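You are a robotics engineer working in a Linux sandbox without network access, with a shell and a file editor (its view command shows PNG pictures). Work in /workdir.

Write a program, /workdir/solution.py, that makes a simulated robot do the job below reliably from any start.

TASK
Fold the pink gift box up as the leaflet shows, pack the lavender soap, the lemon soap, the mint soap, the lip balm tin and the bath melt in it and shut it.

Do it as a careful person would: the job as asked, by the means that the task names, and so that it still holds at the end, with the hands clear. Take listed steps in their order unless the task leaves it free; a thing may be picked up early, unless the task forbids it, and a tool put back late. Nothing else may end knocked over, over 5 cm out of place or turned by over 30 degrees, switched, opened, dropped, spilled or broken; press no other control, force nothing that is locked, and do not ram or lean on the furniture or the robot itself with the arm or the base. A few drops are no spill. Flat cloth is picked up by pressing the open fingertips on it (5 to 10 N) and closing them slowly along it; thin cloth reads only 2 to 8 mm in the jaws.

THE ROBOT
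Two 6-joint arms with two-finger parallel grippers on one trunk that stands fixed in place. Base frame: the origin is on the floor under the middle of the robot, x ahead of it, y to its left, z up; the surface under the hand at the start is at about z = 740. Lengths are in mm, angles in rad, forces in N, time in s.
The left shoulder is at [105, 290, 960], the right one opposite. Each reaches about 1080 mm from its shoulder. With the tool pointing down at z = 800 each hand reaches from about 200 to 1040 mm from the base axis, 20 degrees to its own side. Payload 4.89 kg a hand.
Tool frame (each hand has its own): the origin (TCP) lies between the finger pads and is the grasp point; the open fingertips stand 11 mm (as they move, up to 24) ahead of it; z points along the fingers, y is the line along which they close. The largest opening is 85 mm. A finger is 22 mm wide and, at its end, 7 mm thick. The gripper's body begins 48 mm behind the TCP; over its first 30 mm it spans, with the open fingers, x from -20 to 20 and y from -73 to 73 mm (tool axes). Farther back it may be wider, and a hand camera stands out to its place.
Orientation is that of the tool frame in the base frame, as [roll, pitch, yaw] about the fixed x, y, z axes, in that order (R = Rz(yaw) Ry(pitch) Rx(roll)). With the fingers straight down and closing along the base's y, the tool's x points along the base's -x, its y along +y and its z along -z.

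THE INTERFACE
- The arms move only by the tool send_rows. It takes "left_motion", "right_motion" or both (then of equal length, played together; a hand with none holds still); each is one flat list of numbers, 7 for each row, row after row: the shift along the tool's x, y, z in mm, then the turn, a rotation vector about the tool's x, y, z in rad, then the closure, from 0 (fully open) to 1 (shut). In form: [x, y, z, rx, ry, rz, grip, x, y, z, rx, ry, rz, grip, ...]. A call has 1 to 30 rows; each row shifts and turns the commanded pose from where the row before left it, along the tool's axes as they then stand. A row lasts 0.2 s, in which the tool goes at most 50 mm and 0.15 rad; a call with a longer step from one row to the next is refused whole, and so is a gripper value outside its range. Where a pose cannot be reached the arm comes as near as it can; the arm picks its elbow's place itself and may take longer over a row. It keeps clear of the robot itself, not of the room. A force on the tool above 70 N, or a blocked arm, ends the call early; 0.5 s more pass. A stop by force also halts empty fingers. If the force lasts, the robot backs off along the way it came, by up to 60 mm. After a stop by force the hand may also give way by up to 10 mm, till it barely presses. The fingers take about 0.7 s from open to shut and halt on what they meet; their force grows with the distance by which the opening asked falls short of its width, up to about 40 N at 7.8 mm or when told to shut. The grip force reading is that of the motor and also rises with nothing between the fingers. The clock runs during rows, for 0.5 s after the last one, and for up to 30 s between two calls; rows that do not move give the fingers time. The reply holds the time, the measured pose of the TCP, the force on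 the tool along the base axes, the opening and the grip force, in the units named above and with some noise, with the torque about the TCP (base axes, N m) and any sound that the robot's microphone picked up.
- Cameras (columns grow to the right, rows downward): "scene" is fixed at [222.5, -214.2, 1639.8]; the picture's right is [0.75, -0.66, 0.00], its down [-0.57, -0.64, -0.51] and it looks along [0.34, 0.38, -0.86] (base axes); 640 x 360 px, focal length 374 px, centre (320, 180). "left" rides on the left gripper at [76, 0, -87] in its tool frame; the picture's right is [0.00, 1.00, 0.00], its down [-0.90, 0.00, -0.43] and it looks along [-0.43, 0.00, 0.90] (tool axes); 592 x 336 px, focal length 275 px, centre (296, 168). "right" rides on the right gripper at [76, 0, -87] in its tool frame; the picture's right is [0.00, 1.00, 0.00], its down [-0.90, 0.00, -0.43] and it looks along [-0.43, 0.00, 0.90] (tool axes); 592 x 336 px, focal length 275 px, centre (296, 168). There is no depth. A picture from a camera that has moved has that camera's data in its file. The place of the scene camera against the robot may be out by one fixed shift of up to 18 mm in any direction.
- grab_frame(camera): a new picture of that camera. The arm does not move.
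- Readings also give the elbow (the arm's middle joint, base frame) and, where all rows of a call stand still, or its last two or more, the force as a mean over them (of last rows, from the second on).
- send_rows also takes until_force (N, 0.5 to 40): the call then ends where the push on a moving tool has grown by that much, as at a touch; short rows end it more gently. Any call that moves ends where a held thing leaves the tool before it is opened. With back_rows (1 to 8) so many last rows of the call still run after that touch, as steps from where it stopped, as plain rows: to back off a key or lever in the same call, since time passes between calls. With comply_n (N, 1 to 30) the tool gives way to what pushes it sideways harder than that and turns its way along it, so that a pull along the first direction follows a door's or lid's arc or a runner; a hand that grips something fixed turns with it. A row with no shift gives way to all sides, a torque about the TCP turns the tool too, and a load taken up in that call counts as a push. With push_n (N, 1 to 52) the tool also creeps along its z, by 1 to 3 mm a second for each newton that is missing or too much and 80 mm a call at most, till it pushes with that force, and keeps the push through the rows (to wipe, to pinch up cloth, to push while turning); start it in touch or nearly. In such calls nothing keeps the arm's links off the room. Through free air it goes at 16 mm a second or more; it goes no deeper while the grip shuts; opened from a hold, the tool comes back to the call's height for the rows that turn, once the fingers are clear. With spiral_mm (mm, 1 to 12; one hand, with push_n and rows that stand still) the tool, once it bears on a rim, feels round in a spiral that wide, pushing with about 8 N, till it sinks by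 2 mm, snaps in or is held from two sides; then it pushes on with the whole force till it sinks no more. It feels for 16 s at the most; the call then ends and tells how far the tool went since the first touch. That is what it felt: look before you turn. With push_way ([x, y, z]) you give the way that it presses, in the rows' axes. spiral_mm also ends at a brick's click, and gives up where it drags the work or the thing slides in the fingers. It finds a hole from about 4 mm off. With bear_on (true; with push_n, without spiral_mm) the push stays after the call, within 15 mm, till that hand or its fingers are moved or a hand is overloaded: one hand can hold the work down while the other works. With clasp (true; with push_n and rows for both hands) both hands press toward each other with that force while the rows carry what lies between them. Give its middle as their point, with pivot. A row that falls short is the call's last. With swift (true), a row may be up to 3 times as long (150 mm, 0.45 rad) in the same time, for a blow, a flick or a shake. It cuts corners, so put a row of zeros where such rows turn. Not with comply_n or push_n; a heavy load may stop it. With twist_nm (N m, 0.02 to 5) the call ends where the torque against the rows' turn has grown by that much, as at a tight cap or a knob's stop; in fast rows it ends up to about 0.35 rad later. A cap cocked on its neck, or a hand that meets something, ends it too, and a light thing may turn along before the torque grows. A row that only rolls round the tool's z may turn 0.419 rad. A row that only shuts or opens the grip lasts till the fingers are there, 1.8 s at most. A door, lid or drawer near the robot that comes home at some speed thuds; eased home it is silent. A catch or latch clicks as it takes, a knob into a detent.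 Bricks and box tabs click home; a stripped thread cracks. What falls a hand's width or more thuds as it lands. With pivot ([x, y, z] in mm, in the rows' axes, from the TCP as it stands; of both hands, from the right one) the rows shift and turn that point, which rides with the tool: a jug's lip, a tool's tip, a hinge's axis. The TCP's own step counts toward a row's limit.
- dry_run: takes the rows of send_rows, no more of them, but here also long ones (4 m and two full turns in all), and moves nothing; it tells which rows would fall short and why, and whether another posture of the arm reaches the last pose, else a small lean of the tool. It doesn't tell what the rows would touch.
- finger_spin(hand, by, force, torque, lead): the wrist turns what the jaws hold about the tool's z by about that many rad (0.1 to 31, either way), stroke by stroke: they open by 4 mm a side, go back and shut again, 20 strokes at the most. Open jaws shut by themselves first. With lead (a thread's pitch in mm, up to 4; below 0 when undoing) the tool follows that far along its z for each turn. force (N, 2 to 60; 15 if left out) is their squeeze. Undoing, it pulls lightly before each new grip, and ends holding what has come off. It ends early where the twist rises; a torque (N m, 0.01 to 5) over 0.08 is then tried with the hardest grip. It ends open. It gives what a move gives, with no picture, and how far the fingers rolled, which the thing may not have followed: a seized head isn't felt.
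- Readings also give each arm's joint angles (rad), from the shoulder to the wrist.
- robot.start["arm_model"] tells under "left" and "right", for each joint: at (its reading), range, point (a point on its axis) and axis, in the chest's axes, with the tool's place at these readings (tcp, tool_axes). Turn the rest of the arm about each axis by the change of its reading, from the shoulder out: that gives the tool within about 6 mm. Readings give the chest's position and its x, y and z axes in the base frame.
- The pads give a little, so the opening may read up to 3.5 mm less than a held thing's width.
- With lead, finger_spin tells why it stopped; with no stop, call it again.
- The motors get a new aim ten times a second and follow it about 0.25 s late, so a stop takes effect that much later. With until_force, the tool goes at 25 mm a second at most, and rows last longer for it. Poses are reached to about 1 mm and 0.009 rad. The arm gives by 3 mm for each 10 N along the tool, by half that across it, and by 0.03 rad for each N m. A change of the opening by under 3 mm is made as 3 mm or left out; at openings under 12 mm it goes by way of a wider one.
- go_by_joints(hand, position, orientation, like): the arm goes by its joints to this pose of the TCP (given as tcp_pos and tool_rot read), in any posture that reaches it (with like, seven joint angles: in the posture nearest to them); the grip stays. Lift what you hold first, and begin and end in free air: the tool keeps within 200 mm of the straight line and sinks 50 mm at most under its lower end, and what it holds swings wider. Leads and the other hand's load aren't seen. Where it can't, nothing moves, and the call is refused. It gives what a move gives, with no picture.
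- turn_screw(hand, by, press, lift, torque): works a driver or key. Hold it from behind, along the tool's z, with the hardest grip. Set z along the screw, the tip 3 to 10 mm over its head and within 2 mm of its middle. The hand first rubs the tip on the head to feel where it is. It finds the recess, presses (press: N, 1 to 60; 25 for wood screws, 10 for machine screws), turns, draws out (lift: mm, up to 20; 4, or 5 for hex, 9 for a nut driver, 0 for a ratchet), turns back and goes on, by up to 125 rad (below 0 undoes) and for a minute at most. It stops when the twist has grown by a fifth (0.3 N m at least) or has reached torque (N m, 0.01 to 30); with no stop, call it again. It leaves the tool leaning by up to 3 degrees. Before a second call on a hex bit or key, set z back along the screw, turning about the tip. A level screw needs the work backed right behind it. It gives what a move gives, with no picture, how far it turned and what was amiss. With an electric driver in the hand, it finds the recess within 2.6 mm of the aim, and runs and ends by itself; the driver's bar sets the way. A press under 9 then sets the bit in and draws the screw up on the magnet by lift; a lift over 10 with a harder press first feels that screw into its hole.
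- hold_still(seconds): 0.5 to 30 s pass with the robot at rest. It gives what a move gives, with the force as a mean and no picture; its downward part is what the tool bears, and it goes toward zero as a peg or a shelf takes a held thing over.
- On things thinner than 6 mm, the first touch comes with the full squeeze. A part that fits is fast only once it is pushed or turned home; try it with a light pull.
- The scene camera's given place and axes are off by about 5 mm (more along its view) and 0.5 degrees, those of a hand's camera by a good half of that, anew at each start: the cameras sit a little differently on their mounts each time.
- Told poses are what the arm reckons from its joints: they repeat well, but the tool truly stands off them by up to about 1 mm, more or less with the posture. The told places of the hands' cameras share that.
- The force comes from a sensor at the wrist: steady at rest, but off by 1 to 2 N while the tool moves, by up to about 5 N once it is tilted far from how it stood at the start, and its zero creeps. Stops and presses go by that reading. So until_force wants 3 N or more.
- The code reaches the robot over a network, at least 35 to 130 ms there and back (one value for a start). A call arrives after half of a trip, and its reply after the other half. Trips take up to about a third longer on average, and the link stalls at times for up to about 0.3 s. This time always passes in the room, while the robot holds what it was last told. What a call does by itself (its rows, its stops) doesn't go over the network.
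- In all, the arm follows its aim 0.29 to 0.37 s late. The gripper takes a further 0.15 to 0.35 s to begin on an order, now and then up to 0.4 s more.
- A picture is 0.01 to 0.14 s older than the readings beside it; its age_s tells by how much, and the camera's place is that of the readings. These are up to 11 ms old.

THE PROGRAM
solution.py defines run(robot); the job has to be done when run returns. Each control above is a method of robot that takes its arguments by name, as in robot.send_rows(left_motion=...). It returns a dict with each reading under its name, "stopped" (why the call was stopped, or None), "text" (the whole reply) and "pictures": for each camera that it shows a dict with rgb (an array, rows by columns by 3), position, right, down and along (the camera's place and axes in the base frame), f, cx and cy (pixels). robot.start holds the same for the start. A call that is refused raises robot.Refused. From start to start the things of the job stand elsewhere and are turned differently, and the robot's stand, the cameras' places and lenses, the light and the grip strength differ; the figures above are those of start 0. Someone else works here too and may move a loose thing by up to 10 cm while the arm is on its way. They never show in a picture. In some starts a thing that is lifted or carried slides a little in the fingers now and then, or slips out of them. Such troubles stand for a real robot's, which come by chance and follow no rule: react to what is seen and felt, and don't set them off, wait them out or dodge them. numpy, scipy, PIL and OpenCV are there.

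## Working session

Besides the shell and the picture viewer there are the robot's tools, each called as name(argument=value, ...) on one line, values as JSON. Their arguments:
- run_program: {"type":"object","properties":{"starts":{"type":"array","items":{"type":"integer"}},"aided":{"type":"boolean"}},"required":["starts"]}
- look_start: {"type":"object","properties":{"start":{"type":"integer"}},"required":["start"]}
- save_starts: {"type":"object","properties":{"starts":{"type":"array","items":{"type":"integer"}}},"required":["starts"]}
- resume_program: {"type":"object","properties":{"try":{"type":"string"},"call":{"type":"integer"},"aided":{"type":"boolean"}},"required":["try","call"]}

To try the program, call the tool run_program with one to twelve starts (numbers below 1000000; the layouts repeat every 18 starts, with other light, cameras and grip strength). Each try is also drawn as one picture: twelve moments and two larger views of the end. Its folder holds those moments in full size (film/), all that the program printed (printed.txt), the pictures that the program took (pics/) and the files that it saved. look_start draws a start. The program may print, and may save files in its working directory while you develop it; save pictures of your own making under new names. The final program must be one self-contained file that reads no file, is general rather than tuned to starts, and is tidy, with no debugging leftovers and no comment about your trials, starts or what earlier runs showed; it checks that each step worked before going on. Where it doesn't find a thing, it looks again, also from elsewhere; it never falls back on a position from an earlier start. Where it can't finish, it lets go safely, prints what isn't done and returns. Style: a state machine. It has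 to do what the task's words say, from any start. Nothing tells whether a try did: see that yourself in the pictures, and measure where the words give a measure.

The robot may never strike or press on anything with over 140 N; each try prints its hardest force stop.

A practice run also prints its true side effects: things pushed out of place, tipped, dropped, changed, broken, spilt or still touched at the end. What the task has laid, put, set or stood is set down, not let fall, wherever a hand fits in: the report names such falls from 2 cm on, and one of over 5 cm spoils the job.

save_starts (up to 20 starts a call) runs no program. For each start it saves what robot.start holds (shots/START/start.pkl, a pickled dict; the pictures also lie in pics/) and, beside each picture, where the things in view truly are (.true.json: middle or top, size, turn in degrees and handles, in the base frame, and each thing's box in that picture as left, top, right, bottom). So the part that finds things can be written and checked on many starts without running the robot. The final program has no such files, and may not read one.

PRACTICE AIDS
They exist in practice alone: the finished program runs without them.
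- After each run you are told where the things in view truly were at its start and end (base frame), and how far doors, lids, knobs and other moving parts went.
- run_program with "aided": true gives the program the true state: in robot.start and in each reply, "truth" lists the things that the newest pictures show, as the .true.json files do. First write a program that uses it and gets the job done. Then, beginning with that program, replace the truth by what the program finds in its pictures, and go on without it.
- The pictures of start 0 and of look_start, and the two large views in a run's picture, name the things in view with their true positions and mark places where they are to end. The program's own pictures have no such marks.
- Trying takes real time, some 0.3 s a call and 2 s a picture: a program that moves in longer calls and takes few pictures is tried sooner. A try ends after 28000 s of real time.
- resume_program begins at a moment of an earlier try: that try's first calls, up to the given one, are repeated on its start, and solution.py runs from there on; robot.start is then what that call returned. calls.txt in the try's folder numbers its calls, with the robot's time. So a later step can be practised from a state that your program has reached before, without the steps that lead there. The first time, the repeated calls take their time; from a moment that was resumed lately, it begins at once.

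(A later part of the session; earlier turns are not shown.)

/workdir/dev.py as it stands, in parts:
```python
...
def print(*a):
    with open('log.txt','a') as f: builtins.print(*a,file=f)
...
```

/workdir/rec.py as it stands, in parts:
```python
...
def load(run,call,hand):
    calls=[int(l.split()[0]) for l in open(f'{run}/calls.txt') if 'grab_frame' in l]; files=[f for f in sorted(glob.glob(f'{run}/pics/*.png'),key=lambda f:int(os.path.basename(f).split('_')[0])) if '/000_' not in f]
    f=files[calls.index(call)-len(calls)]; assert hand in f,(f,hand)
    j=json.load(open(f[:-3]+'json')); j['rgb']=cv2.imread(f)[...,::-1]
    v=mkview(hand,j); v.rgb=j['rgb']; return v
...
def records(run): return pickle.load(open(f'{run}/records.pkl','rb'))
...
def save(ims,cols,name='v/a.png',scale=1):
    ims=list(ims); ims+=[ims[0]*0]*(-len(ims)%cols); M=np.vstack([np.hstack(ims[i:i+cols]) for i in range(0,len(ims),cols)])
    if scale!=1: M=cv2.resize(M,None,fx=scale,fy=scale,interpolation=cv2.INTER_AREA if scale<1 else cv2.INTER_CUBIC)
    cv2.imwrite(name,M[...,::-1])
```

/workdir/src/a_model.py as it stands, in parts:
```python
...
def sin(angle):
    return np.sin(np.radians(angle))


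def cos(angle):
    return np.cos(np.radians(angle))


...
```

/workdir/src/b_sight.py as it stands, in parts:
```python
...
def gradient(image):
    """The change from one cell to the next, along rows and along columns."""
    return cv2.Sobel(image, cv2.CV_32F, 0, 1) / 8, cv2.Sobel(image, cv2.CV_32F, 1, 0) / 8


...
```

```bash
cd /workdir && for s in 4 9 13; do echo "=== $s"; awk '/== PACK/{p=1} p' runs/031_start$s/log.txt | grep -B9 -A22 -m1 Setback | cut -c1-170; done
```

```text
=== 4
  FIND #210 lip balm tin r320 err(0.0 2.0 0.0) 
#211 492s views_from r (329.2 -169.2 151.7) F(1 1 0) w85/0
  FIND #212 lip balm tin r110 err(1.0 3.0 0.0) 
#213 494s views_from r (329.3 -166.9 80.0) F(1 0 0) w85/0
  FIND #214 lip balm tin r40 err(1.5 3.0 0.0) 
#215 500s pick r (329.3 -166.9 31.3) F(1 1 1) w51/0
#216 502s pick r (329.4 -166.8 6.6) F(0 0 0) w51/0
#217 504s pick r (329.4 -166.9 6.7) F(0 0 0) w39/17
#218 505s put r (294.1 -144.1 41.5) F(1 0 -0) w35/0 stopped in row 4 (right hand): the held thing left the tool; the commanded pose is now the measured one
Setback while packing the things: stopped in row 4 (right hand): the held thing left the tool.
Setback while packing the things: the lip balm tin is not in the fingers.
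#219 508s let_go l (-417.6 98.9 250.5) F(0 -1 1) w85/0 r (293.8 -144.7 199.9) F(1 0 -0) w45/0
#220 512s views_from l (-111.1 28.7 220.1) F(0 -0 1) w85/0 r (109.2 29.8 220.5) F(1 0 0) w85/0
  TRACK #222 ok=1 a=0.80 cpu 0.6 err (1.4 -0.1 0.3) rfe=84/90 
== PACK after #222
#223 515s park l (-418.3 96.3 250.0) F(0 0 1) w85/0
#224 519s views_from r (267.9 -152.6 260.5) F(0 1 0) w85/0
  FIND #225 lip balm tin r320 err(0.0 1.5 0.0) 
#226 523s views_from r (320.8 -134.1 150.6) F(0 1 -0) w85/0
  FIND #227 lip balm tin r110 err(1.0 2.5 0.0) 
#228 525s views_from r (320.6 -132.4 81.1) F(1 1 0) w85/0
  FIND #229 lip balm tin r40 err(1.0 3.0 0.0) 
#230 527s pick r (319.6 -132.5 32.8) F(1 0 0) w51/0
#231 528s pick r (319.7 -132.5 7.7) F(1 0 1) w51/0
#232 530s pick r (319.7 -132.6 7.8) F(0 1 1) w39/21
#233 534s put r (34.2 -26.7 75.6) F(1 0 -0) w39/20
#234 537s set_down r (34.0 -26.4 6.9) F(0 0 0) w39/21
#235 540s set_down r (34.1 -26.6 75.6) F(1 1 -0) w45/0
#236 543s views_from r (1.2 4.1 150.6) F(1 1 -0) w85/0
  TRACK #237 ok=1 a=0.89 cpu 0.3 err (-1.0 -0.3 0.2) rfe=84/90 
  FIND #237 lavender soap r14 err(-1.6 1.5 0.0) 
  FIND #237 lemon soap r14 err(-1.5 1.9 2.0) 
=== 9
  FIND #233 bath melt r320 err(-1.0 -0.5 0.0) 
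#234 538s views_from r (259.9 -54.1 149.6) F(0 -1 -0) w85/0
  FIND #235 bath melt r110 err(-0.3 0.8 0.0) 
#236 540s views_from r (259.3 -53.1 79.8) F(-1 -1 0) w85/0
  FIND #237 bath melt r40 err(0.2 1.3 0.0) 
#238 542s pick r (258.9 -53.0 31.9) F(0 -1 -0) w55/0
#239 544s pick r (258.8 -53.2 7.4) F(-0 -1 0) w55/0
#240 546s pick r (258.7 -53.2 7.4) F(0 -1 0) w43/20
#241 548s put r (163.7 -53.3 59.8) F(0 -0 0) w39/0 stopped in row 5 (right hand): the held thing left the tool; the commanded pose is now the measured one
Setback while packing the things: stopped in row 5 (right hand): the held thing left the tool.
Setback while packing the things: the bath melt is not in the fingers.
#242 551s let_go l (-378.4 118.8 250.7) F(-0 -1 2) w85/0 r (163.5 -53.5 200.3) F(-1 -1 -1) w49/0
#243 555s views_from l (-111.5 30.4 219.9) F(-0 -0 0) w85/0 r (109.2 30.9 220.5) F(-0 -0 -0) w85/0
  TRACK #245 ok=1 a=0.79 cpu 0.6 err (-0.1 -0.7 0.2) 
== PACK after #245
#246 559s park l (-378.6 119.3 249.9) F(-0 -0 1) w85/0
#247 563s views_from r (304.8 -135.4 261.3) F(0 -1 -0) w85/0
  FIND #248 bath melt r320 err(-0.8 -0.2 0.0) 
#249 566s views_from r (205.0 -54.2 150.5) F(0 -1 0) w85/0
  FIND #250 bath melt r110 err(-0.3 0.3 0.0) 
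#251 569s views_from r (205.4 -52.5 81.0) F(-0 -0 -0) w85/0
  FIND #252 bath melt r40 err(-1.8 0.3 0.0) 
#253 573s pick r (204.5 -54.6 32.5) F(-1 -1 0) w55/0
#254 575s pick r (204.2 -54.1 9.6) F(-1 -2 5) w56/2
#255 578s pick r (203.2 -53.1 12.3) F(-2 0 9) w43/19
#256 581s put r (-33.3 -26.8 75.4) F(-0 -1 -1) w43/19
#257 584s set_down r (-33.2 -26.4 10.9) F(-0 0 0) w43/19 stopped in row 2 (right hand): the force on the tool changed by as much as was asked; the commanded pose now l
#258 587s set_down r (-32.5 -27.0 74.9) F(-0 -0 0) w49/0
#259 589s views_from r (0.1 4.0 150.2) F(-0 -1 -0) w85/0
  TRACK #260 ok=1 a=0.90 cpu 0.3 err (-0.8 1.0 0.1) lfe=85/90 rfe=83/90 
  FIND #260 lavender soap r14 err(0.6 0.8 1.0) 
  FIND #260 lemon soap r14 err(-0.0 1.2 0.0) 
=== 13
#200 481s park l (-419.7 141.0 249.9) F(0 1 1) w85/0
#201 484s views_from r (265.2 -109.5 261.4) F(-0 0 -1) w85/0
  FIND #202 mint soap r320 err(0.7 -0.1 0.0) 
#203 489s views_from r (302.7 -51.6 151.6) F(0 -0 -0) w85/0
  FIND #204 mint soap r110 err(-1.3 -0.7 0.0) 
#205 491s views_from r (302.5 -54.4 81.1) F(-1 0 -0) w85/0
  FIND #206 mint soap r40 err(-1.4 -0.9 0.0) 
#207 493s pick r (302.5 -53.8 33.1) F(-0 0 -0) w45/0
#208 495s pick r (302.6 -52.8 13.5) F(-0 -1 2) w45/0 stopped in row 1 (right hand): the force on the tool changed by as much as was asked; the commanded pose now l
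Setback while packing the things: the fingers came down on the mint soap.
#209 498s let_go l (-419.3 141.9 250.0) F(0 1 1) w85/0 r (302.4 -54.1 199.7) F(-1 0 -1) w55/0
#210 502s views_from l (-109.8 29.9 220.4) F(0 0 1) w85/0 r (110.4 32.9 219.1) F(0 0 -1) w85/0
  TRACK #212 ok=1 a=0.76 cpu 0.6 err (0.2 -0.6 0.4) 
== PACK after #212
#213 505s park l (-418.6 143.8 249.3) F(1 1 0) w85/0
#214 510s views_from r (265.0 -108.8 260.9) F(-0 0 -0) w85/0
  FIND #215 mint soap r320 err(0.9 0.5 1.0) 
#216 515s views_from r (258.8 -20.6 149.9) F(-0 -0 -0) w85/0
  FIND #217 mint soap r110 err(-0.7 -0.5 1.0) 
#218 517s views_from r (259.1 -22.6 79.3) F(-0 -0 -0) w85/0
  FIND #219 mint soap r40 err(-1.1 -0.8 1.0) 
#220 519s pick r (259.8 -24.1 32.3) F(-0 0 0) w45/0
#221 520s pick r (260.1 -23.7 7.2) F(0 -0 0) w45/0
#222 522s pick r (260.0 -23.7 7.2) F(0 -0 1) w34/21
#223 526s put r (-48.7 19.9 74.3) F(0 -0 -1) w34/20
#224 530s set_down r (-48.6 20.1 5.9) F(0 -0 2) w34/21
#225 532s set_down r (-48.4 20.7 74.4) F(-0 0 -1) w39/0
#226 537s views_from r (-0.1 5.4 150.0) F(-0 0 -1) w85/0
  TRACK #227 ok=1 a=0.91 cpu 0.3 err (0.1 1.3 0.6) 
  FIND #227 lavender soap r14 err(1.4 0.5 0.0) 
  FIND #227 lemon soap r14 err(1.0 -0.1 1.0) 
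  FIND #227 mint soap r14 err(0.8 0.4 1.0) 
```

```bash
cd /workdir && cat > t9.py <<'E'
from rec import *
ims=[load('runs/031_start0',226,'right').rgb,load('runs/031_start0',236,'right').rgb,load('runs/031_start1',227,'right').rgb,load('runs/031_start1',233,'right').rgb,load('runs/031_start16',179,'right').rgb,load('runs/031_start16',196,'right').rgb]
save(ims,2,scale=1.3)
E
python3 t9.py
```

```text
(no output)
```

View /workdir/v/a.png

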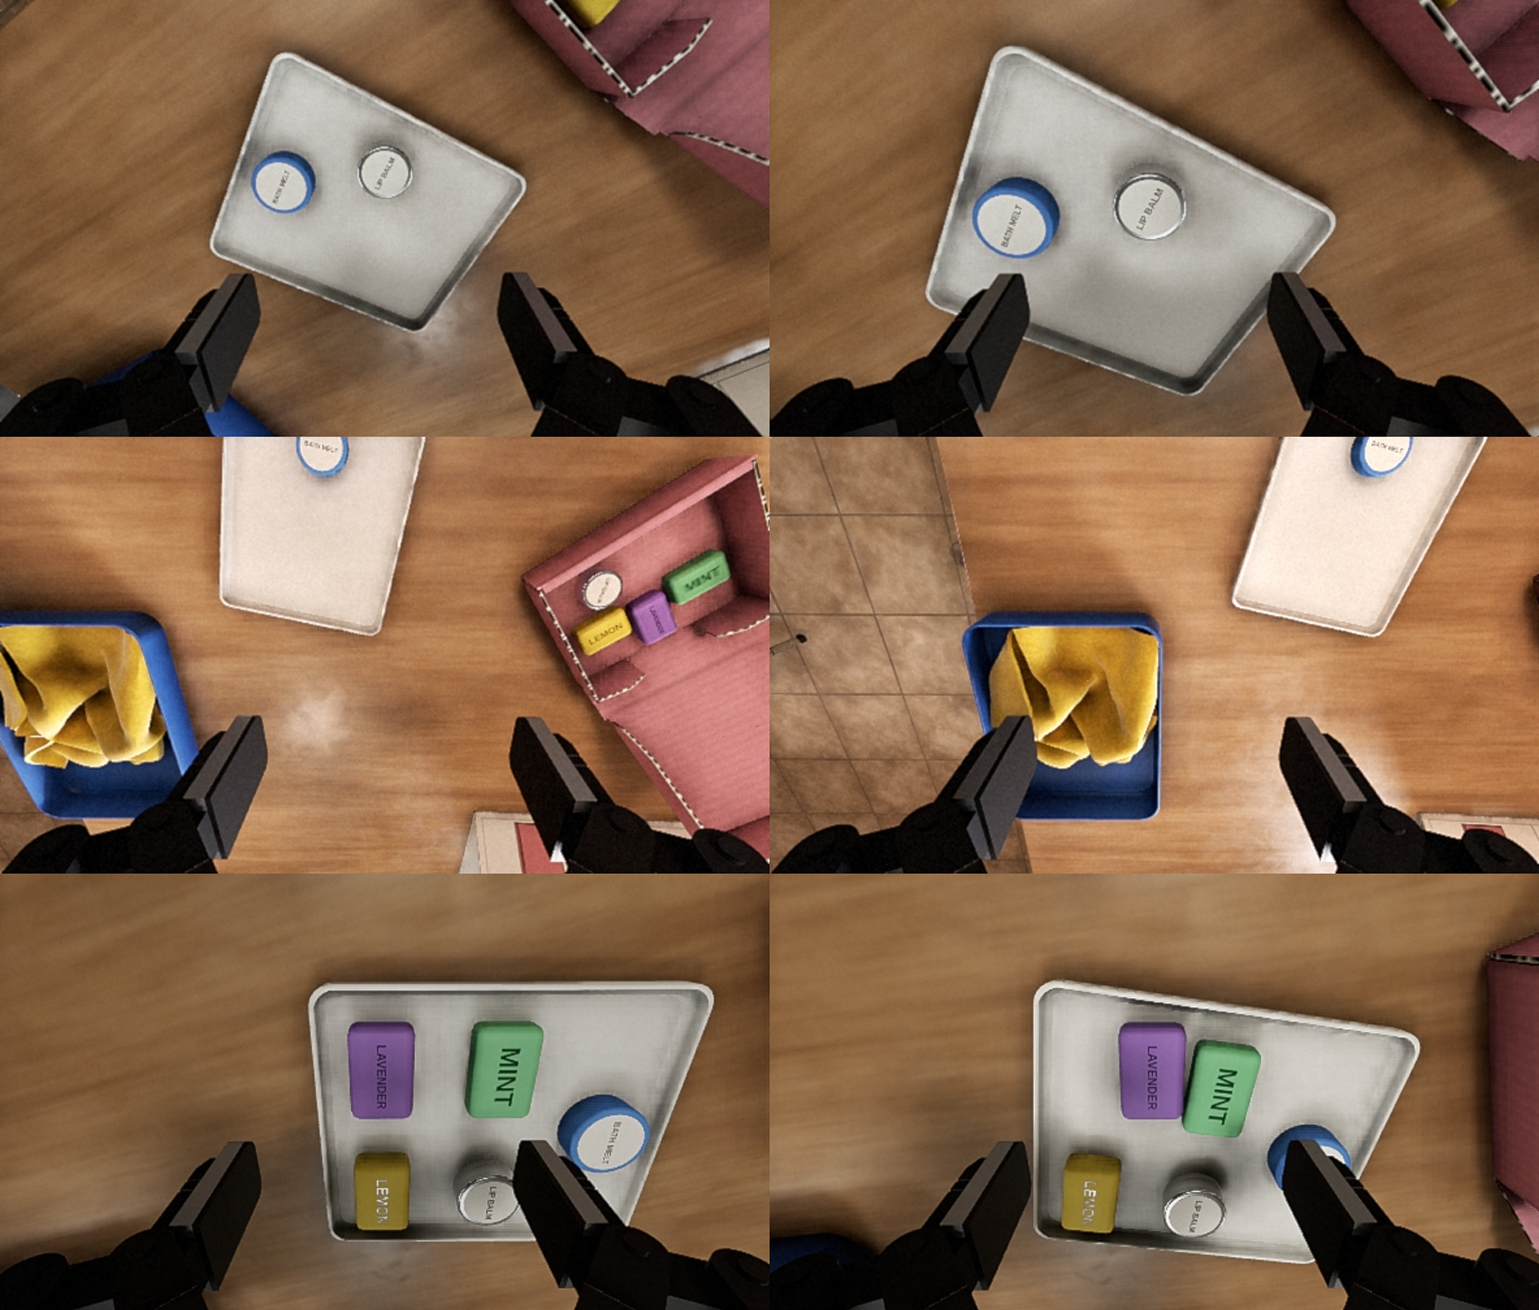

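```bash
cd /workdir && grep -B12 -A14 -m1 Setback runs/031_start7/log.txt | cut -c1-200; for s in 0 1 3 4 7 8 9 11 13 14 16 17; do echo "== $s"; awk '/== SHUT/{p=1} p' runs/031_start$s/log.txt | grep -E "guide_flap|shut|TRACK" | cut -c1-200 | tail -7; done | head -90
```

```text
#112 261s back_wall l (-92.1 37.0 86.4) F(-5 -11 1) w3/33 bw=40 ld=6 lbe=86 t=1
#113 268s back_wall l (-91.7 100.4 91.1) F(-5 -9 -0) w3/33 bw=83 lbe=89 rbe=89
#114 268s back_wall l (-91.7 100.4 91.1) F(-5 -9 0) w3/32
#115 272s back_wall l (-91.5 44.4 86.8) F(0 -2 -0) w30/0 bw=35 ld=0 lbe=86 rbe=84
#116 273s back_wall l (-91.0 79.6 114.3) F(-0 -2 -1) w30/0
#117 279s views_from l (-110.1 150.3 221.6) F(-1 -1 -0) w85/0 r (110.4 149.4 221.2) F(0 0 -1) w85/0
  TRACK #119 ok=1 a=0.89 cpu 0.7 (453.2 112.1 -70.1) bw=35 t=1
== LID_PARTS after #119
#120 284s hold r (32.4 190.6 9.4) F(0 -9 26) w0/28
#121 284s hold r (32.4 190.5 9.4) F(-0 -7 40) w0/27
#122 286s fold l (-145.4 205.5 82.7) F(-0 -0 0) w0/30
#123 288s pry l (-142.9 205.8 1.5) F(-0 -1 1) w0/30
Setback while folding the lid's wings and flap: the finger came down on something.
#124 292s let_go l (-143.4 206.7 199.5) F(0 -1 0) w10/0 r (58.1 190.3 180.4) F(-0 -1 -2) w10/0
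Setback while folding the lid's wings and flap: an arm could not reach.
#125 295s let_go l (-143.1 206.8 249.2) F(-0 -1 0) w20/0 r (86.4 190.0 221.5) F(-1 -2 -2) w20/0
#126 299s views_from l (-109.3 150.5 219.9) F(-0 -1 0) w85/0 r (110.1 149.6 220.4) F(1 -0 -0) w85/0
  TRACK #128 ok=1 a=0.90 cpu 0.7 (453.0 112.2 -70.2) lw=1 t=1
== LID_PARTS after #128
#129 303s hold r (33.3 189.6 9.0) F(-0 -12 31) w0/28
#130 304s hold r (33.4 189.5 9.0) F(1 -7 38) w0/28
#131 307s fold l (-144.5 205.7 80.5) F(-0 -1 1) w0/30
#132 309s pry l (-143.1 205.4 -0.5) F(-1 -0 1) w0/30
#133 311s pry l (-138.4 205.5 -0.6) F(-18 -1 3) w0/28
#134 315s pry l (-128.7 205.3 25.4) F(-27 -3 16) w0/28 lw=41 y=112
#135 317s pry l (-147.7 204.0 5.8) F(-0 -1 0) w0/30 lw=17
#136 324s fold l (-73.3 205.0 5.4) F(1 0 7) w0/28 lw=172
== 0
== 1
== 3
#261 601s guide_flap_in r (1.6 -127.2 95.8) F(-0 1 -1) w0/17
#264 606s shut l (0.3 34.6 33.4) F(-0 1 2) w85/0 ld=88 f=91
#265 608s shut l (0.2 34.8 30.4) F(0 1 2) w85/0 ld=92 f=88
#266 609s shut l (0.4 35.2 29.7) F(0 0 2) w85/0
#267 610s shut l (0.1 44.8 83.8) F(0 -0 0) w85/0
  TRACK #270 ok=1 a=0.88 cpu 0.9 err (1.3 1.8 -0.0) rfe=84/90 
The box is folded, packed and shut.
== 4
#266 603s guide_flap_in r (1.0 -129.2 97.2) F(3 2 -1) w0/28
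#269 608s shut l (0.9 35.3 33.2) F(-0 1 3) w86/0 ld=87
#270 610s shut l (1.3 35.3 30.2) F(0 -0 3) w85/0 ld=91 f=89
#271 611s shut l (1.2 35.6 28.8) F(0 -0 3) w85/0
#272 612s shut l (0.4 45.5 83.5) F(1 -0 1) w85/0
  TRACK #275 ok=1 a=0.86 cpu 0.9 err (0.4 0.6 0.2) 
The box is folded, packed and shut.
== 7
#260 582s guide_flap_in r (1.1 -129.0 96.1) F(0 0 -1) w0/29 bw=87
#263 587s shut l (0.6 36.3 31.5) F(0 -1 0) w85/0 ld=89
#264 588s shut l (1.2 37.3 28.7) F(-0 -1 2) w85/0 ld=92 f=87
#265 589s shut l (1.1 37.8 28.2) F(1 -1 2) w85/0
#266 591s shut l (1.0 47.3 82.1) F(0 -1 -0) w85/0 rs=90
  TRACK #269 ok=1 a=0.92 cpu 0.8 err (1.3 1.5 -0.0) lfe=84/90 lbe=83/90 
The box is folded, packed and shut.
== 8
#252 572s guide_flap_in r (0.3 -128.9 96.2) F(1 0 -0) w0/22
#255 577s shut l (-1.5 35.5 32.4) F(-0 1 1) w85/0 ld=89
#256 578s shut l (-1.0 35.7 29.6) F(-0 1 2) w85/0 ld=92 f=88
#257 579s shut l (-1.1 36.0 28.0) F(-0 1 2) w85/0
#258 581s shut l (-1.2 46.2 82.6) F(-1 0 0) w85/0
  TRACK #261 ok=1 a=0.85 cpu 0.7 err (-0.1 0.7 0.2) lfe=85/90 rbe=85/90 
The box is folded, packed and shut.
== 9
#274 620s guide_flap_in r (-1.1 -129.4 97.1) F(0 -1 0) w0/17
#277 626s shut l (0.7 35.4 34.3) F(1 0 2) w85/0 ld=89
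#278 627s shut l (0.4 35.7 31.0) F(-0 -0 2) w85/0 ld=92 f=87
#279 628s shut l (0.7 36.2 30.1) F(1 1 2) w85/0
#280 629s shut l (0.7 46.1 84.9) F(-0 0 1) w85/0
  TRACK #283 ok=1 a=0.88 cpu 0.8 err (-0.0 0.3 0.1) rfe=83/90 
The box is folded, packed and shut.
== 11
#249 546s guide_flap_in r (1.2 -127.9 96.9) F(2 -1 -2) w0/31
#252 551s shut l (0.5 34.8 33.0) F(-0 1 1) w85/0 ld=89 f=90
#253 552s shut l (0.7 35.0 30.1) F(-1 1 2) w85/0 ld=92
#254 553s shut l (0.8 35.4 29.1) F(-0 1 2) w85/0 f=87
#255 555s shut l (0.2 44.1 83.5) F(-1 1 0) w85/0
  TRACK #258 ok=1 a=0.90 cpu 0.7 err (0.4 0.2 0.3) lfe=85/90 rbe=85/90 
The box is folded, packed and shut.
== 13
#300 678s guide_flap_in r (1.8 -128.4 96.0) F(1 1 -1) w0/23
#303 684s shut l (0.3 35.9 33.5) F(-1 2 3) w85/1 ld=86
#304 685s shut l (0.3 36.0 30.1) F(-1 2 2) w85/0 bw=90 ld=90 f=90
#305 686s shut l (0.2 36.5 29.7) F(-1 1 3) w85/0
#306 688s shut l (0.7 46.6 83.5) F(-0 1 1) w85/0
  TRACK #309 ok=1 a=0.89 cpu 0.9 err (0.7 -0.6 0.5) rbe=85/90 
The box is folded, packed and shut.
== 14
#260 587s guide_flap_in r (2.8 -128.3 97.1) F(-1 1 1) w0/19 x=438
#263 592s shut l (0.4 36.6 32.4) F(-1 -0 3) w85/0 ld=88
#264 594s shut l (0.8 36.5 29.7) F(-0 -0 3) w85/0 ld=92 f=88
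#265 595s shut l (0.6 37.2 28.5) F(-1 -1 2) w85/0
#266 596s shut l (0.2 46.8 82.9) F(0 -1 -0) w85/0
  TRACK #269 ok=1 a=0.88 cpu 0.9 err (0.9 0.2 0.4) lfe=84/90 
The box is folded, packed and shut.
== 16
== 17
#249 567s guide_flap_in r (0.8 -129.4 95.4) F(1 3 -1) w0/22 y=156
#252 572s shut l (-0.8 34.8 33.1) F(-1 2 2) w85/0 ld=88
#253 574s shut l (-0.5 35.3 29.4) F(2 1 2) w85/1 ld=92 f=88 rs=89
#254 575s shut l (-0.8 35.9 28.5) F(-0 0 2) w85/1
#255 576s shut l (-0.7 45.7 82.9) F(0 -0 -1) w85/0
  TRACK #258 ok=1 a=0.86 cpu 0.8 err (-0.5 0.0 -0.1) rbe=84/90 
The box is folded, packed and shut.
```

```bash
cd /workdir && cat > t9.py <<'E'
from rec import *
r='runs/031_start13'
R=[x for x in records(r) if x['kind']=='find' and x['radius']>20 and x['calls'][0][0]>=202]
for x in R[:14]: print(x['calls'],x['thing'],[(t['name'][:8],np.round(t['centre']).tolist(),round(t['yaw']),t.get('tilt')) for t in x['truth'] if 'gift' not in t['name'] and 'towel' not in t['name']])
ims=[load(r,c,'right').rgb for c in (206,219)]+[load('runs/031_start9',252,'right').rgb,load('runs/031_start4',229,'right').rgb]
save(ims,2,scale=1.2)
E
python3 t9.py; python3 t6.py && python3 t7.py
```

```text
[(202, 'right')] mint soap [('lavender', [463.0, 170.0, 752.0], -159, 0), ('lemon so', [470.0, 118.0, 752.0], 111, 0), ('mint soa', [486.0, -145.0, 753.0], 144, 0), ('lip balm', [417.0, -98.0, 753.0], 144, 0), ('bath mel', [416.0, -173.0, 753.0], 144, 0), ('white tr', [453.0, -121.0, 747.0], 144, 0)]
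[(204, 'right')] mint soap [('lavender', [463.0, 170.0, 752.0], -159, 0), ('lemon so', [470.0, 118.0, 752.0], 111, 0), ('mint soa', [486.0, -145.0, 753.0], 144, 0), ('lip balm', [417.0, -98.0, 753.0], 144, 0), ('bath mel', [416.0, -173.0, 753.0], 144, 0), ('white tr', [453.0, -121.0, 747.0], 144, 0)]
[(206, 'right')] mint soap [('lavender', [463.0, 170.0, 752.0], -159, 0), ('lemon so', [470.0, 118.0, 752.0], 111, 0), ('mint soa', [486.0, -145.0, 753.0], 144, 0), ('lip balm', [417.0, -98.0, 753.0], 144, 0), ('bath mel', [416.0, -173.0, 753.0], 144, 0), ('white tr', [453.0, -121.0, 747.0], 144, 0)]
[(215, 'right')] mint soap [('lavender', [463.0, 170.0, 752.0], -159, 0), ('lemon so', [470.0, 118.0, 752.0], 111, 0), ('mint soa', [501.0, -93.0, 753.0], 145, 0), ('lip balm', [417.0, -98.0, 753.0], 144, 0), ('bath mel', [416.0, -173.0, 753.0], 144, 0), ('white tr', [453.0, -121.0, 747.0], 144, 0)]
[(217, 'right')] mint soap [('lavender', [463.0, 170.0, 752.0], -159, 0), ('lemon so', [470.0, 118.0, 752.0], 111, 0), ('mint soa', [501.0, -93.0, 753.0], 145, 0), ('lip balm', [417.0, -98.0, 753.0], 144, 0), ('bath mel', [416.0, -173.0, 753.0], 144, 0), ('white tr', [453.0, -121.0, 747.0], 144, 0)]
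[(219, 'right')] mint soap [('lavender', [463.0, 170.0, 752.0], -159, 0), ('lemon so', [470.0, 118.0, 752.0], 111, 0), ('mint soa', [501.0, -93.0, 753.0], 145, 0), ('lip balm', [417.0, -98.0, 753.0], 144, 0), ('bath mel', [416.0, -173.0, 753.0], 144, 0), ('white tr', [453.0, -121.0, 747.0], 144, 0)]
[(230, 'right')] lip balm tin [('lavender', [463.0, 170.0, 752.0], -159, 0), ('lemon so', [470.0, 118.0, 752.0], 111, 0), ('mint soa', [433.0, 209.0, 752.0], 110, 0), ('lip balm', [417.0, -98.0, 753.0], 144, 0), ('bath mel', [416.0, -173.0, 753.0], 144, 0), ('white tr', [453.0, -121.0, 747.0], 144, 0)]
[(232, 'right')] lip balm tin [('lavender', [463.0, 170.0, 752.0], -159, 0), ('lemon so', [470.0, 118.0, 752.0], 111, 0), ('mint soa', [433.0, 209.0, 752.0], 110, 0), ('lip balm', [417.0, -98.0, 753.0], 144, 0), ('bath mel', [416.0, -173.0, 753.0], 144, 0), ('white tr', [453.0, -121.0, 747.0], 144, 0)]
[(234, 'right')] lip balm tin [('lavender', [463.0, 170.0, 752.0], -159, 0), ('lemon so', [470.0, 118.0, 752.0], 111, 0), ('mint soa', [433.0, 209.0, 752.0], 110, 0), ('lip balm', [417.0, -98.0, 753.0], 144, 0), ('bath mel', [416.0, -173.0, 753.0], 144, 0), ('white tr', [453.0, -121.0, 747.0], 144, 0)]
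[(236, 'right')] lip balm tin [('lavender', [463.0, 170.0, 752.0], -159, 0), ('lemon so', [470.0, 118.0, 752.0], 111, 0), ('mint soa', [433.0, 209.0, 752.0], 110, 0), ('lip balm', [417.0, -98.0, 753.0], 144, 0), ('bath mel', [416.0, -173.0, 753.0], 144, 0), ('white tr', [453.0, -121.0, 747.0], 144, 0)]
[(238, 'right')] lip balm tin [('lavender', [463.0, 170.0, 752.0], -159, 0), ('lemon so', [470.0, 118.0, 752.0], 111, 0), ('mint soa', [433.0, 209.0, 752.0], 110, 0), ('lip balm', [417.0, -98.0, 753.0], 144, 0), ('bath mel', [416.0, -173.0, 753.0], 144, 0)]
[(240, 'right')] lip balm tin [('lavender', [463.0, 170.0, 752.0], -159, 0), ('lemon so', [470.0, 118.0, 752.0], 111, 0), ('mint soa', [433.0, 209.0, 752.0], 110, 0), ('lip balm', [417.0, -98.0, 753.0], 144, 0), ('bath mel', [416.0, -173.0, 753.0], 144, 0), ('white tr', [453.0, -121.0, 747.0], 144, 0)]
[(242, 'right')] lip balm tin [('lavender', [463.0, 170.0, 752.0], -159, 0), ('lemon so', [470.0, 118.0, 752.0], 111, 0), ('mint soa', [433.0, 209.0, 752.0], 110, 0), ('lip balm', [417.0, -98.0, 753.0], 144, 0), ('bath mel', [416.0, -173.0, 753.0], 144, 0), ('white tr', [453.0, -121.0, 747.0], 144, 0)]
[(244, 'right')] lip balm tin [('lavender', [463.0, 170.0, 752.0], -159, 0), ('lemon so', [470.0, 118.0, 752.0], 111, 0), ('mint soa', [433.0, 209.0, 752.0], 110, 0), ('lip balm', [417.0, -98.0, 753.0], 144, 0), ('bath mel', [416.0, -173.0, 753.0], 144, 0), ('white tr', [453.0, -121.0, 747.0], 144, 0)]
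440
lip balm tin 234 440
   true mean [0.36 0.48 0.56 0.6  0.65 0.77 0.8 ]
   true low [0.22 0.32 0.45 0.51 0.6  0.71 0.76]
   blue [-0.32 -0.28 -0.03 -0.02 -0.01  0.01  0.05]
   false mean [0.26 0.32 0.36 0.38 0.41 0.48 0.51]
   false low [0.09 0.16 0.2  0.23 0.27 0.33 0.43]
   worst true [('031_start14#193', 191, 0.22), ('031_start4#184', 189, 0.23), ('031_start0#360', 259, 0.26), ('031_start0#226', 260, 0.26)]
   worst false [('031_start14#178', 191, 0.43), ('031_start17#197', 190, 0.42), ('031_start17#167', 191, 0.42), ('031_start14#238', 190, 0.41)]
bath melt 230 440
   true mean [0.6  0.69 0.73 0.76 0.77 0.8  0.87]
   true low [0.42 0.61 0.67 0.7  0.72 0.75 0.86]
   blue [0.17 0.32 0.47 0.52 0.6  0.69 0.86]
   false mean [0.24 0.3  0.35 0.37 0.4  0.44 0.53]
   false low [0.09 0.16 0.19 0.22 0.26 0.33 0.43]
   worst true [('031_start1#184', 259, 0.42), ('027_start2#166', 261, 0.58), ('031_start7#191', 260, 0.58), ('031_start13#191', 190, 0.59)]
   worst false [('031_start14#178', 191, 0.43), ('031_start17#197', 190, 0.42), ('031_start4#169', 189, 0.41), ('031_start17#167', 191, 0.4)]
[0.04 0.07 0.07 0.1 ]
```

View /workdir/v/a.png

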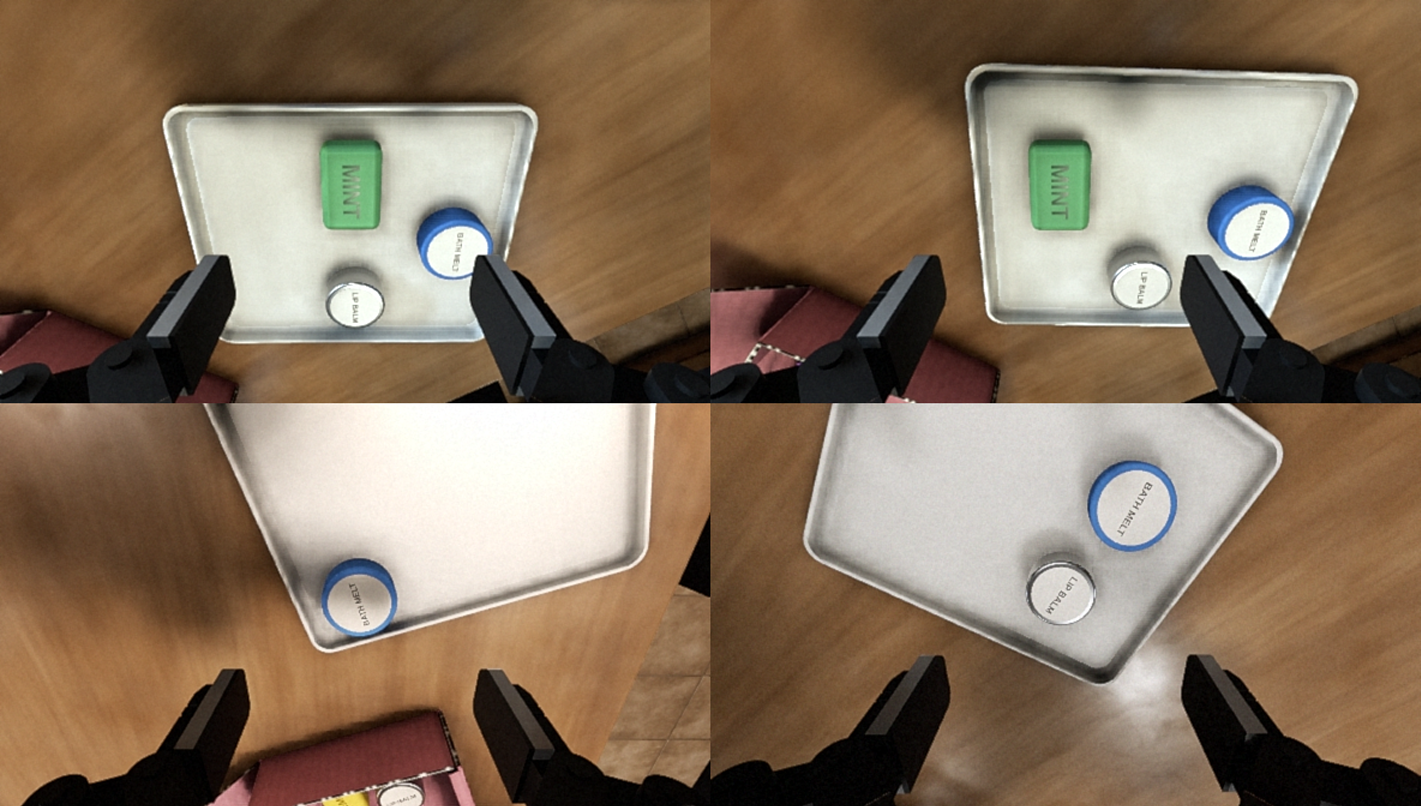

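```bash
cd /workdir && cat > t7.py <<'E'
from rec import *
from multiprocessing import Pool
D=pickle.load(open('round.pkl','rb'))
x,y=np.indices((51,51),np.float32)-25; radius=np.hypot(x,y)+1e-6
def ring(at): w=np.exp(-.5*(radius-at)**2); return w/w.sum()
def shift(im,dx,dy): return cv2.warpAffine(im,np.float32([[1,0,-dy],[0,1,-dx]]),im.shape[::-1])
def scores(light,known,label,eps,tol,pen):
    dx,dy=gradient(light); dx*=known>.99; dy*=known>.99; tot=0
    for a in range(0,360,15):
        e=np.clip((-(dx*cos(a)+dy*sin(a))-pen*abs(dy*cos(a)-dx*sin(a)))/eps,0,1).astype(np.float32)
        tot=tot+np.max([shift(e,r*cos(a),r*sin(a)) for r in label+np.array(tol)],0)
    return tot/24
def one(args):
    i,eps,tol,pen,lab=args; tag,h,A,T=D[i]
    light,warmth,known,mag=(a.astype(np.float32) for a in A); X,Y=np.indices(light.shape)
    near={n:np.hypot(X-p[0],Y-p[1])<6 for n,p in T.items()}; away=np.ones(light.shape,bool)
    for n,p in T.items(): away&=np.hypot(X-p[0],Y-p[1])>12
    n='lip balm tin'; m=scores(light,known,lab,eps,tol,pen)*(abs(cv2.filter2D(mag,-1,ring(12)))<.2); t=np.nan
    if n in T and near[n].sum()>100 and cv2.erode(known,np.ones((45,45)))[near[n]].min()>.99: t=m[near[n]].max()
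    return t,m[away].max()
if __name__=='__main__':
  cv2.setNumThreads(1)
  with Pool(os.cpu_count()) as P:
    for eps,tol,pen,lab in [(.05,(-1,0,1),1,17),(.1,(-1,0,1),1,17),(.03,(-1,0,1),1.5,17),(.05,(-.7,.7),1,17),(.05,(-1,0,1),1,16.3),(.05,(-1,0,1),1,17.7)]:
        a=np.array(P.map(one,[(i,eps,tol,pen,lab) for i in range(len(D))]))
        print(eps,tol,pen,lab,'true',np.round(np.nanpercentile(a[:,0],[0,2,5,25,50]),2),'false',np.round(np.percentile(a[:,1],[50,90,98,100]),2),[D[i][0] for i in np.argsort(np.nan_to_num(a[:,0],nan=9))[:2]],[D[i][0] for i in np.argsort(-a[:,1])[:2]],flush=True)
E
nproc; timeout 560 python3 t7.py
```

```text
2
0.05 (-1, 0, 1) 1 17 true [0.83 0.86 0.87 0.98 0.99] false [0.5  0.58 0.63 0.66] ['031_start8#164', '031_start3#205'] ['031_start4#169', '031_start1#246']
0.1 (-1, 0, 1) 1 17 true [0.56 0.59 0.63 0.86 0.93] false [0.46 0.49 0.54 0.6 ] ['031_start3#205', '031_start3#220'] ['031_start1#280', '031_start1#229']
0.03 (-1, 0, 1) 1.5 17 true [0.89 0.92 0.95 0.99 1.  ] false [0.49 0.58 0.64 0.81] ['031_start8#164', '027_start5#5'] ['031_start14#178', '031_start17#197']
0.05 (-0.7, 0.7) 1 17 true [0.82 0.84 0.86 0.95 0.98] false [0.48 0.55 0.59 0.64] ['031_start8#164', '031_start3#205'] ['031_start4#169', '031_start9#252']
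0.05 (-1, 0, 1) 1 16.3 true [0.82 0.84 0.86 0.97 0.99] false [0.5  0.58 0.62 0.65] ['031_start8#164', '031_start3#205'] ['031_start1#246', '031_start1#280']
0.05 (-1, 0, 1) 1 17.7 true [0.83 0.86 0.87 0.94 0.97] false [0.5  0.57 0.63 0.68] ['031_start8#5', '031_start3#205'] ['031_start4#169', '031_start7#193']
```

```bash
cd /workdir && for s in 0 1 3 4 13 14; do echo "== $s"; awk '/== TUCK/{p=1} /== BACK/{p=0} p' runs/031_start$s/log.txt | cut -c1-175 | tail -n +6; done
```

```text
== 0
#91 223s roll_inner_wall r (28.9 -62.7 31.7) F(0 0 3) w44/1 iw=108
#92 225s roll_inner_wall r (29.5 -63.6 27.5) F(-0 1 3) w33/1 iw=124
#93 228s roll_inner_wall r (29.6 -66.3 21.0) F(-1 2 1) w23/3 wt=27 stopped in row 5 (right hand): the held thing left the tool; the commanded pose is now the measured one
#94 229s roll_inner_wall l (2.6 39.5 7.6) F(0 -5 37) w0/30 r (29.7 -67.8 19.8) F(-0 5 5) w23/3 iw=127
#95 231s roll_inner_wall r (29.9 -70.5 18.2) F(-3 13 -1) w15/9 wt=43
#96 234s roll_inner_wall l (-37.6 -74.9 80.8) F(-1 1 0) w0/32 wt=47 iw=123 x=498
#97 237s roll_inner_wall r (30.1 -72.6 20.9) F(-0 1 -1) w10/8 wt=56
#98 239s press_tabs_home l (-37.4 -74.4 63.5) F(-1 1 0) w0/32
#99 240s press_tabs_home l (-38.5 -73.7 59.0) F(1 -1 13) w0/32 wt=59 iw=120
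#100 241s press_tabs_home l (-38.1 -72.2 57.7) F(0 2 19) w0/32
#101 242s press_tabs_home l (-38.3 -70.4 53.9) F(-0 7 18) w0/32
#102 244s press_tabs_home l (-37.9 -68.6 52.5) F(-1 7 26) w0/32 wt=62 iw=117
#103 245s press_tabs_home l (-37.9 -67.9 50.8) F(0 8 34) w0/32 wt=81 iw=100 heard: click, click
#104 247s press_tabs_home r (29.6 -73.4 18.4) F(-0 1 -1) w21/0 wt=90 iw=90 x=497 yaw=-69
#105 248s press_tabs_home l (-91.8 -17.6 106.6) F(-0 0 0) w0/32 x=495 y=281
#106 250s press_tabs_home r (30.0 -69.8 89.6) F(-0 1 -1) w21/0
#107 254s views_from l (-108.6 38.0 219.9) F(1 0 -0) w85/0 r (111.1 32.9 219.6) F(-1 0 -1) w85/0
  TRACK #109 ok=1 a=0.88 cpu 0.7 err (-0.2 -1.5 0.5) wt=80/89 iw=99/90 rfe=84/90 
== 1
#90 209s roll_inner_wall r (30.4 -62.7 31.6) F(-1 -0 2) w44/0 wt=11 iw=108
#91 210s roll_inner_wall r (30.7 -64.3 27.6) F(1 1 2) w33/1 iw=124
#92 214s roll_inner_wall r (30.6 -67.7 20.6) F(-0 2 2) w22/3 wt=25 iw=128 stopped in row 5 (right hand): the held thing left the tool; the commanded pose is now the measured o
#93 215s roll_inner_wall l (4.5 40.8 7.5) F(0 -2 35) w0/16 r (30.6 -67.5 19.7) F(-0 1 7) w23/4
#94 217s roll_inner_wall r (30.4 -70.9 19.0) F(-1 5 -0) w16/10 wt=40
#95 220s roll_inner_wall l (-36.5 -76.6 80.3) F(1 1 -2) w0/19 iw=125
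#96 222s roll_inner_wall r (30.9 -72.1 20.4) F(-1 0 -1) w12/13 wt=50
#97 223s press_tabs_home l (-36.9 -77.8 63.8) F(1 1 -2) w0/19 wt=53
#98 225s press_tabs_home l (-37.0 -75.1 59.5) F(1 5 8) w0/18 wt=56 iw=121
#99 226s press_tabs_home l (-36.5 -74.8 58.4) F(-1 5 18) w0/19 wt=59
#100 228s press_tabs_home l (-36.2 -74.2 56.4) F(-2 6 25) w0/18 wt=76 iw=104
#101 229s press_tabs_home l (-36.4 -73.4 55.8) F(-3 6 35) w0/19 wt=82 iw=98 heard: click, click
#102 231s press_tabs_home r (29.7 -73.5 20.5) F(0 0 -1) w21/0 wt=90 iw=90
#103 232s press_tabs_home l (-90.8 -23.3 106.0) F(1 1 -2) w0/18 x=437
#104 233s press_tabs_home r (31.4 -70.8 89.8) F(0 0 -1) w21/0
#105 238s views_from l (-108.2 32.1 220.0) F(0 0 0) w85/0 r (111.7 32.2 219.8) F(-1 -0 -1) w85/0
  TRACK #107 ok=1 a=0.89 cpu 0.8 err (0.8 -0.6 0.3) wt=79/89 iw=99/90 rfe=84/90 
== 3
#90 217s roll_inner_wall r (31.1 -58.9 31.0) F(0 0 3) w46/1 iw=108
#91 218s roll_inner_wall r (31.8 -61.1 26.9) F(1 -2 4) w33/2 wt=11 iw=123
#92 221s roll_inner_wall r (31.4 -65.2 20.7) F(1 -2 9) w25/8 wt=22 iw=128
#93 223s roll_inner_wall r (31.5 -69.2 20.7) F(-1 3 3) w17/11 wt=38 iw=125
#94 226s roll_inner_wall l (-35.9 -75.0 81.7) F(-0 1 1) w0/12 wt=41
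#95 230s roll_inner_wall r (31.4 -71.3 21.6) F(-0 0 -1) w12/9 wt=52 iw=122
#96 231s press_tabs_home l (-35.6 -76.4 64.6) F(-0 0 1) w0/12 x=453
#97 233s press_tabs_home l (-35.1 -74.0 59.5) F(-1 4 10) w0/12 wt=55
#98 234s press_tabs_home l (-35.0 -73.3 58.6) F(-2 4 18) w0/13
#99 236s press_tabs_home l (-35.5 -72.5 56.4) F(-2 6 22) w0/12 wt=74 iw=107
#100 237s press_tabs_home l (-35.4 -72.2 54.8) F(-2 6 30) w0/12 wt=81 iw=99 heard: click, click
#101 240s press_tabs_home r (33.9 -69.3 20.2) F(-0 -0 0) w21/0 x=436 y=178 yaw=-40
#102 241s press_tabs_home l (-78.1 -0.8 107.6) F(0 0 1) w0/12
#103 242s press_tabs_home r (34.0 -69.4 90.6) F(0 0 1) w21/0 x=437 y=179
#104 247s views_from l (-86.0 56.8 221.0) F(0 -0 0) w85/0 r (130.2 17.2 220.8) F(0 -0 -0) w85/0
  TRACK #106 ok=1 a=0.90 cpu 0.8 err (1.7 1.0 -0.1) lfe=82/90 rfe=84/90 
== 4
#89 213s roll_inner_wall r (29.9 -61.2 31.3) F(2 2 2) w44/1 wt=11 iw=109
#90 214s roll_inner_wall r (29.9 -62.2 26.9) F(1 2 2) w34/1 iw=124
#91 218s roll_inner_wall r (30.2 -66.4 18.3) F(0 2 1) w23/3 wt=25 iw=130 stopped in row 5 (right hand): the held thing left the tool; the commanded pose is now the measured on
#92 219s roll_inner_wall l (4.6 41.6 7.7) F(5 -4 33) w0/25 r (30.2 -66.4 18.3) F(0 3 2) w23/3
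#93 222s roll_inner_wall r (30.3 -70.5 18.6) F(-1 8 0) w15/10 wt=41 iw=126
#94 225s roll_inner_wall l (-37.0 -74.9 80.0) F(-1 1 0) w0/28 x=469
#95 227s roll_inner_wall r (30.0 -72.3 20.6) F(1 1 -0) w10/15 wt=53 iw=123 x=470
#96 228s press_tabs_home l (-38.2 -76.5 63.4) F(-1 1 1) w0/28 wt=57
#97 230s press_tabs_home l (-38.7 -75.5 59.8) F(-1 -1 14) w0/28 wt=59 iw=120
#98 232s press_tabs_home l (-38.2 -75.2 58.3) F(-2 -1 22) w0/25 wt=70 iw=110
#99 233s press_tabs_home l (-38.4 -74.7 57.4) F(-3 -1 32) w0/25 wt=80 iw=101 heard: click, click
#100 235s press_tabs_home r (29.3 -73.5 20.1) F(1 0 1) w21/0
#101 237s press_tabs_home l (-93.1 -26.1 105.6) F(-1 0 0) w0/28 iw=98 x=471
#102 238s press_tabs_home r (29.6 -74.0 90.7) F(0 1 -0) w21/0
#103 242s views_from l (-110.2 29.7 219.8) F(-0 0 0) w85/0 r (109.7 30.3 220.1) F(0 0 -0) w85/0
  TRACK #105 ok=1 a=0.90 cpu 0.8 err (0.4 -0.2 0.1) rfe=84/90 
== 13
#89 219s roll_inner_wall r (29.4 -62.3 31.2) F(-1 0 3) w45/1 wt=11 iw=108
#90 221s roll_inner_wall r (29.2 -62.6 27.5) F(-1 0 3) w33/0 iw=124
#91 223s roll_inner_wall r (29.3 -66.6 22.3) F(-0 3 10) w23/3 wt=23 iw=129
#92 225s roll_inner_wall r (29.2 -70.7 19.6) F(-3 7 0) w15/10 wt=42 iw=125
#93 228s roll_inner_wall l (-37.7 -76.4 81.8) F(-2 2 1) w0/35 wt=45 x=460
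#94 230s roll_inner_wall r (29.6 -72.8 20.9) F(-1 0 -1) w11/12 wt=53 x=461
#95 232s press_tabs_home l (-37.9 -77.2 64.8) F(-3 1 2) w0/34 wt=56 iw=122
#96 233s press_tabs_home l (-37.9 -75.8 59.6) F(-2 2 11) w0/35
#97 234s press_tabs_home l (-37.9 -75.6 59.1) F(-2 2 22) w0/35 wt=60
#98 236s press_tabs_home l (-37.9 -74.8 56.9) F(-1 2 31) w0/34 wt=80 iw=100 heard: click, click
#99 238s press_tabs_home r (29.6 -72.6 21.7) F(-0 0 -0) w21/0 iw=97
#100 239s press_tabs_home l (-93.2 -25.5 107.0) F(-3 1 2) w0/35
#101 240s press_tabs_home r (28.8 -72.8 90.5) F(-1 0 -0) w21/0
#102 245s views_from l (-110.3 30.1 220.7) F(1 1 1) w85/0 r (108.7 30.3 220.8) F(-0 -0 -1) w85/0
  TRACK #104 ok=1 a=0.87 cpu 0.8 err (0.4 -0.6 0.5) 
== 14
#89 212s roll_inner_wall r (30.0 -60.7 32.2) F(-1 0 4) w46/0 iw=105
#90 214s roll_inner_wall r (30.4 -61.8 27.3) F(-0 0 3) w34/0 iw=122
#91 216s roll_inner_wall r (30.1 -65.3 21.9) F(0 2 9) w25/7 wt=20 iw=129
#92 218s roll_inner_wall r (30.3 -69.5 20.5) F(-3 7 0) w17/10 wt=39 iw=125
#93 221s roll_inner_wall l (-37.1 -75.0 82.3) F(1 -0 0) w0/18 wt=41 x=489
#94 224s roll_inner_wall r (30.3 -71.8 21.6) F(0 1 -1) w12/10 wt=51 iw=123
#95 225s press_tabs_home l (-37.0 -74.6 65.1) F(0 -0 1) w0/17
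#96 227s press_tabs_home l (-37.1 -73.4 59.2) F(2 3 7) w0/17 wt=53
#97 228s press_tabs_home l (-37.1 -72.6 58.0) F(3 3 16) w0/18 yaw=-69
#98 229s press_tabs_home l (-37.3 -71.0 54.7) F(0 7 17) w0/18 wt=58 iw=120 y=253
#99 230s press_tabs_home l (-37.3 -70.1 52.6) F(2 9 23) w0/17
#100 231s press_tabs_home l (-37.4 -68.6 50.5) F(-0 9 29) w0/18 wt=81 iw=99 heard: click, click
#101 234s press_tabs_home r (30.4 -74.3 20.5) F(-1 1 -0) w21/0 wt=84 iw=96
#102 235s press_tabs_home l (-90.9 -18.3 107.6) F(0 -1 1) w0/18 x=486
#103 236s press_tabs_home r (30.4 -70.4 91.3) F(0 0 -1) w21/0
#104 240s views_from l (-107.3 37.9 222.0) F(-0 0 -1) w85/0 r (113.3 31.5 221.3) F(-0 -0 0) w85/0
  TRACK #106 ok=1 a=0.89 cpu 0.9 err (0.8 0.5 0.3) lfe=84/90 rfe=84/90 
```

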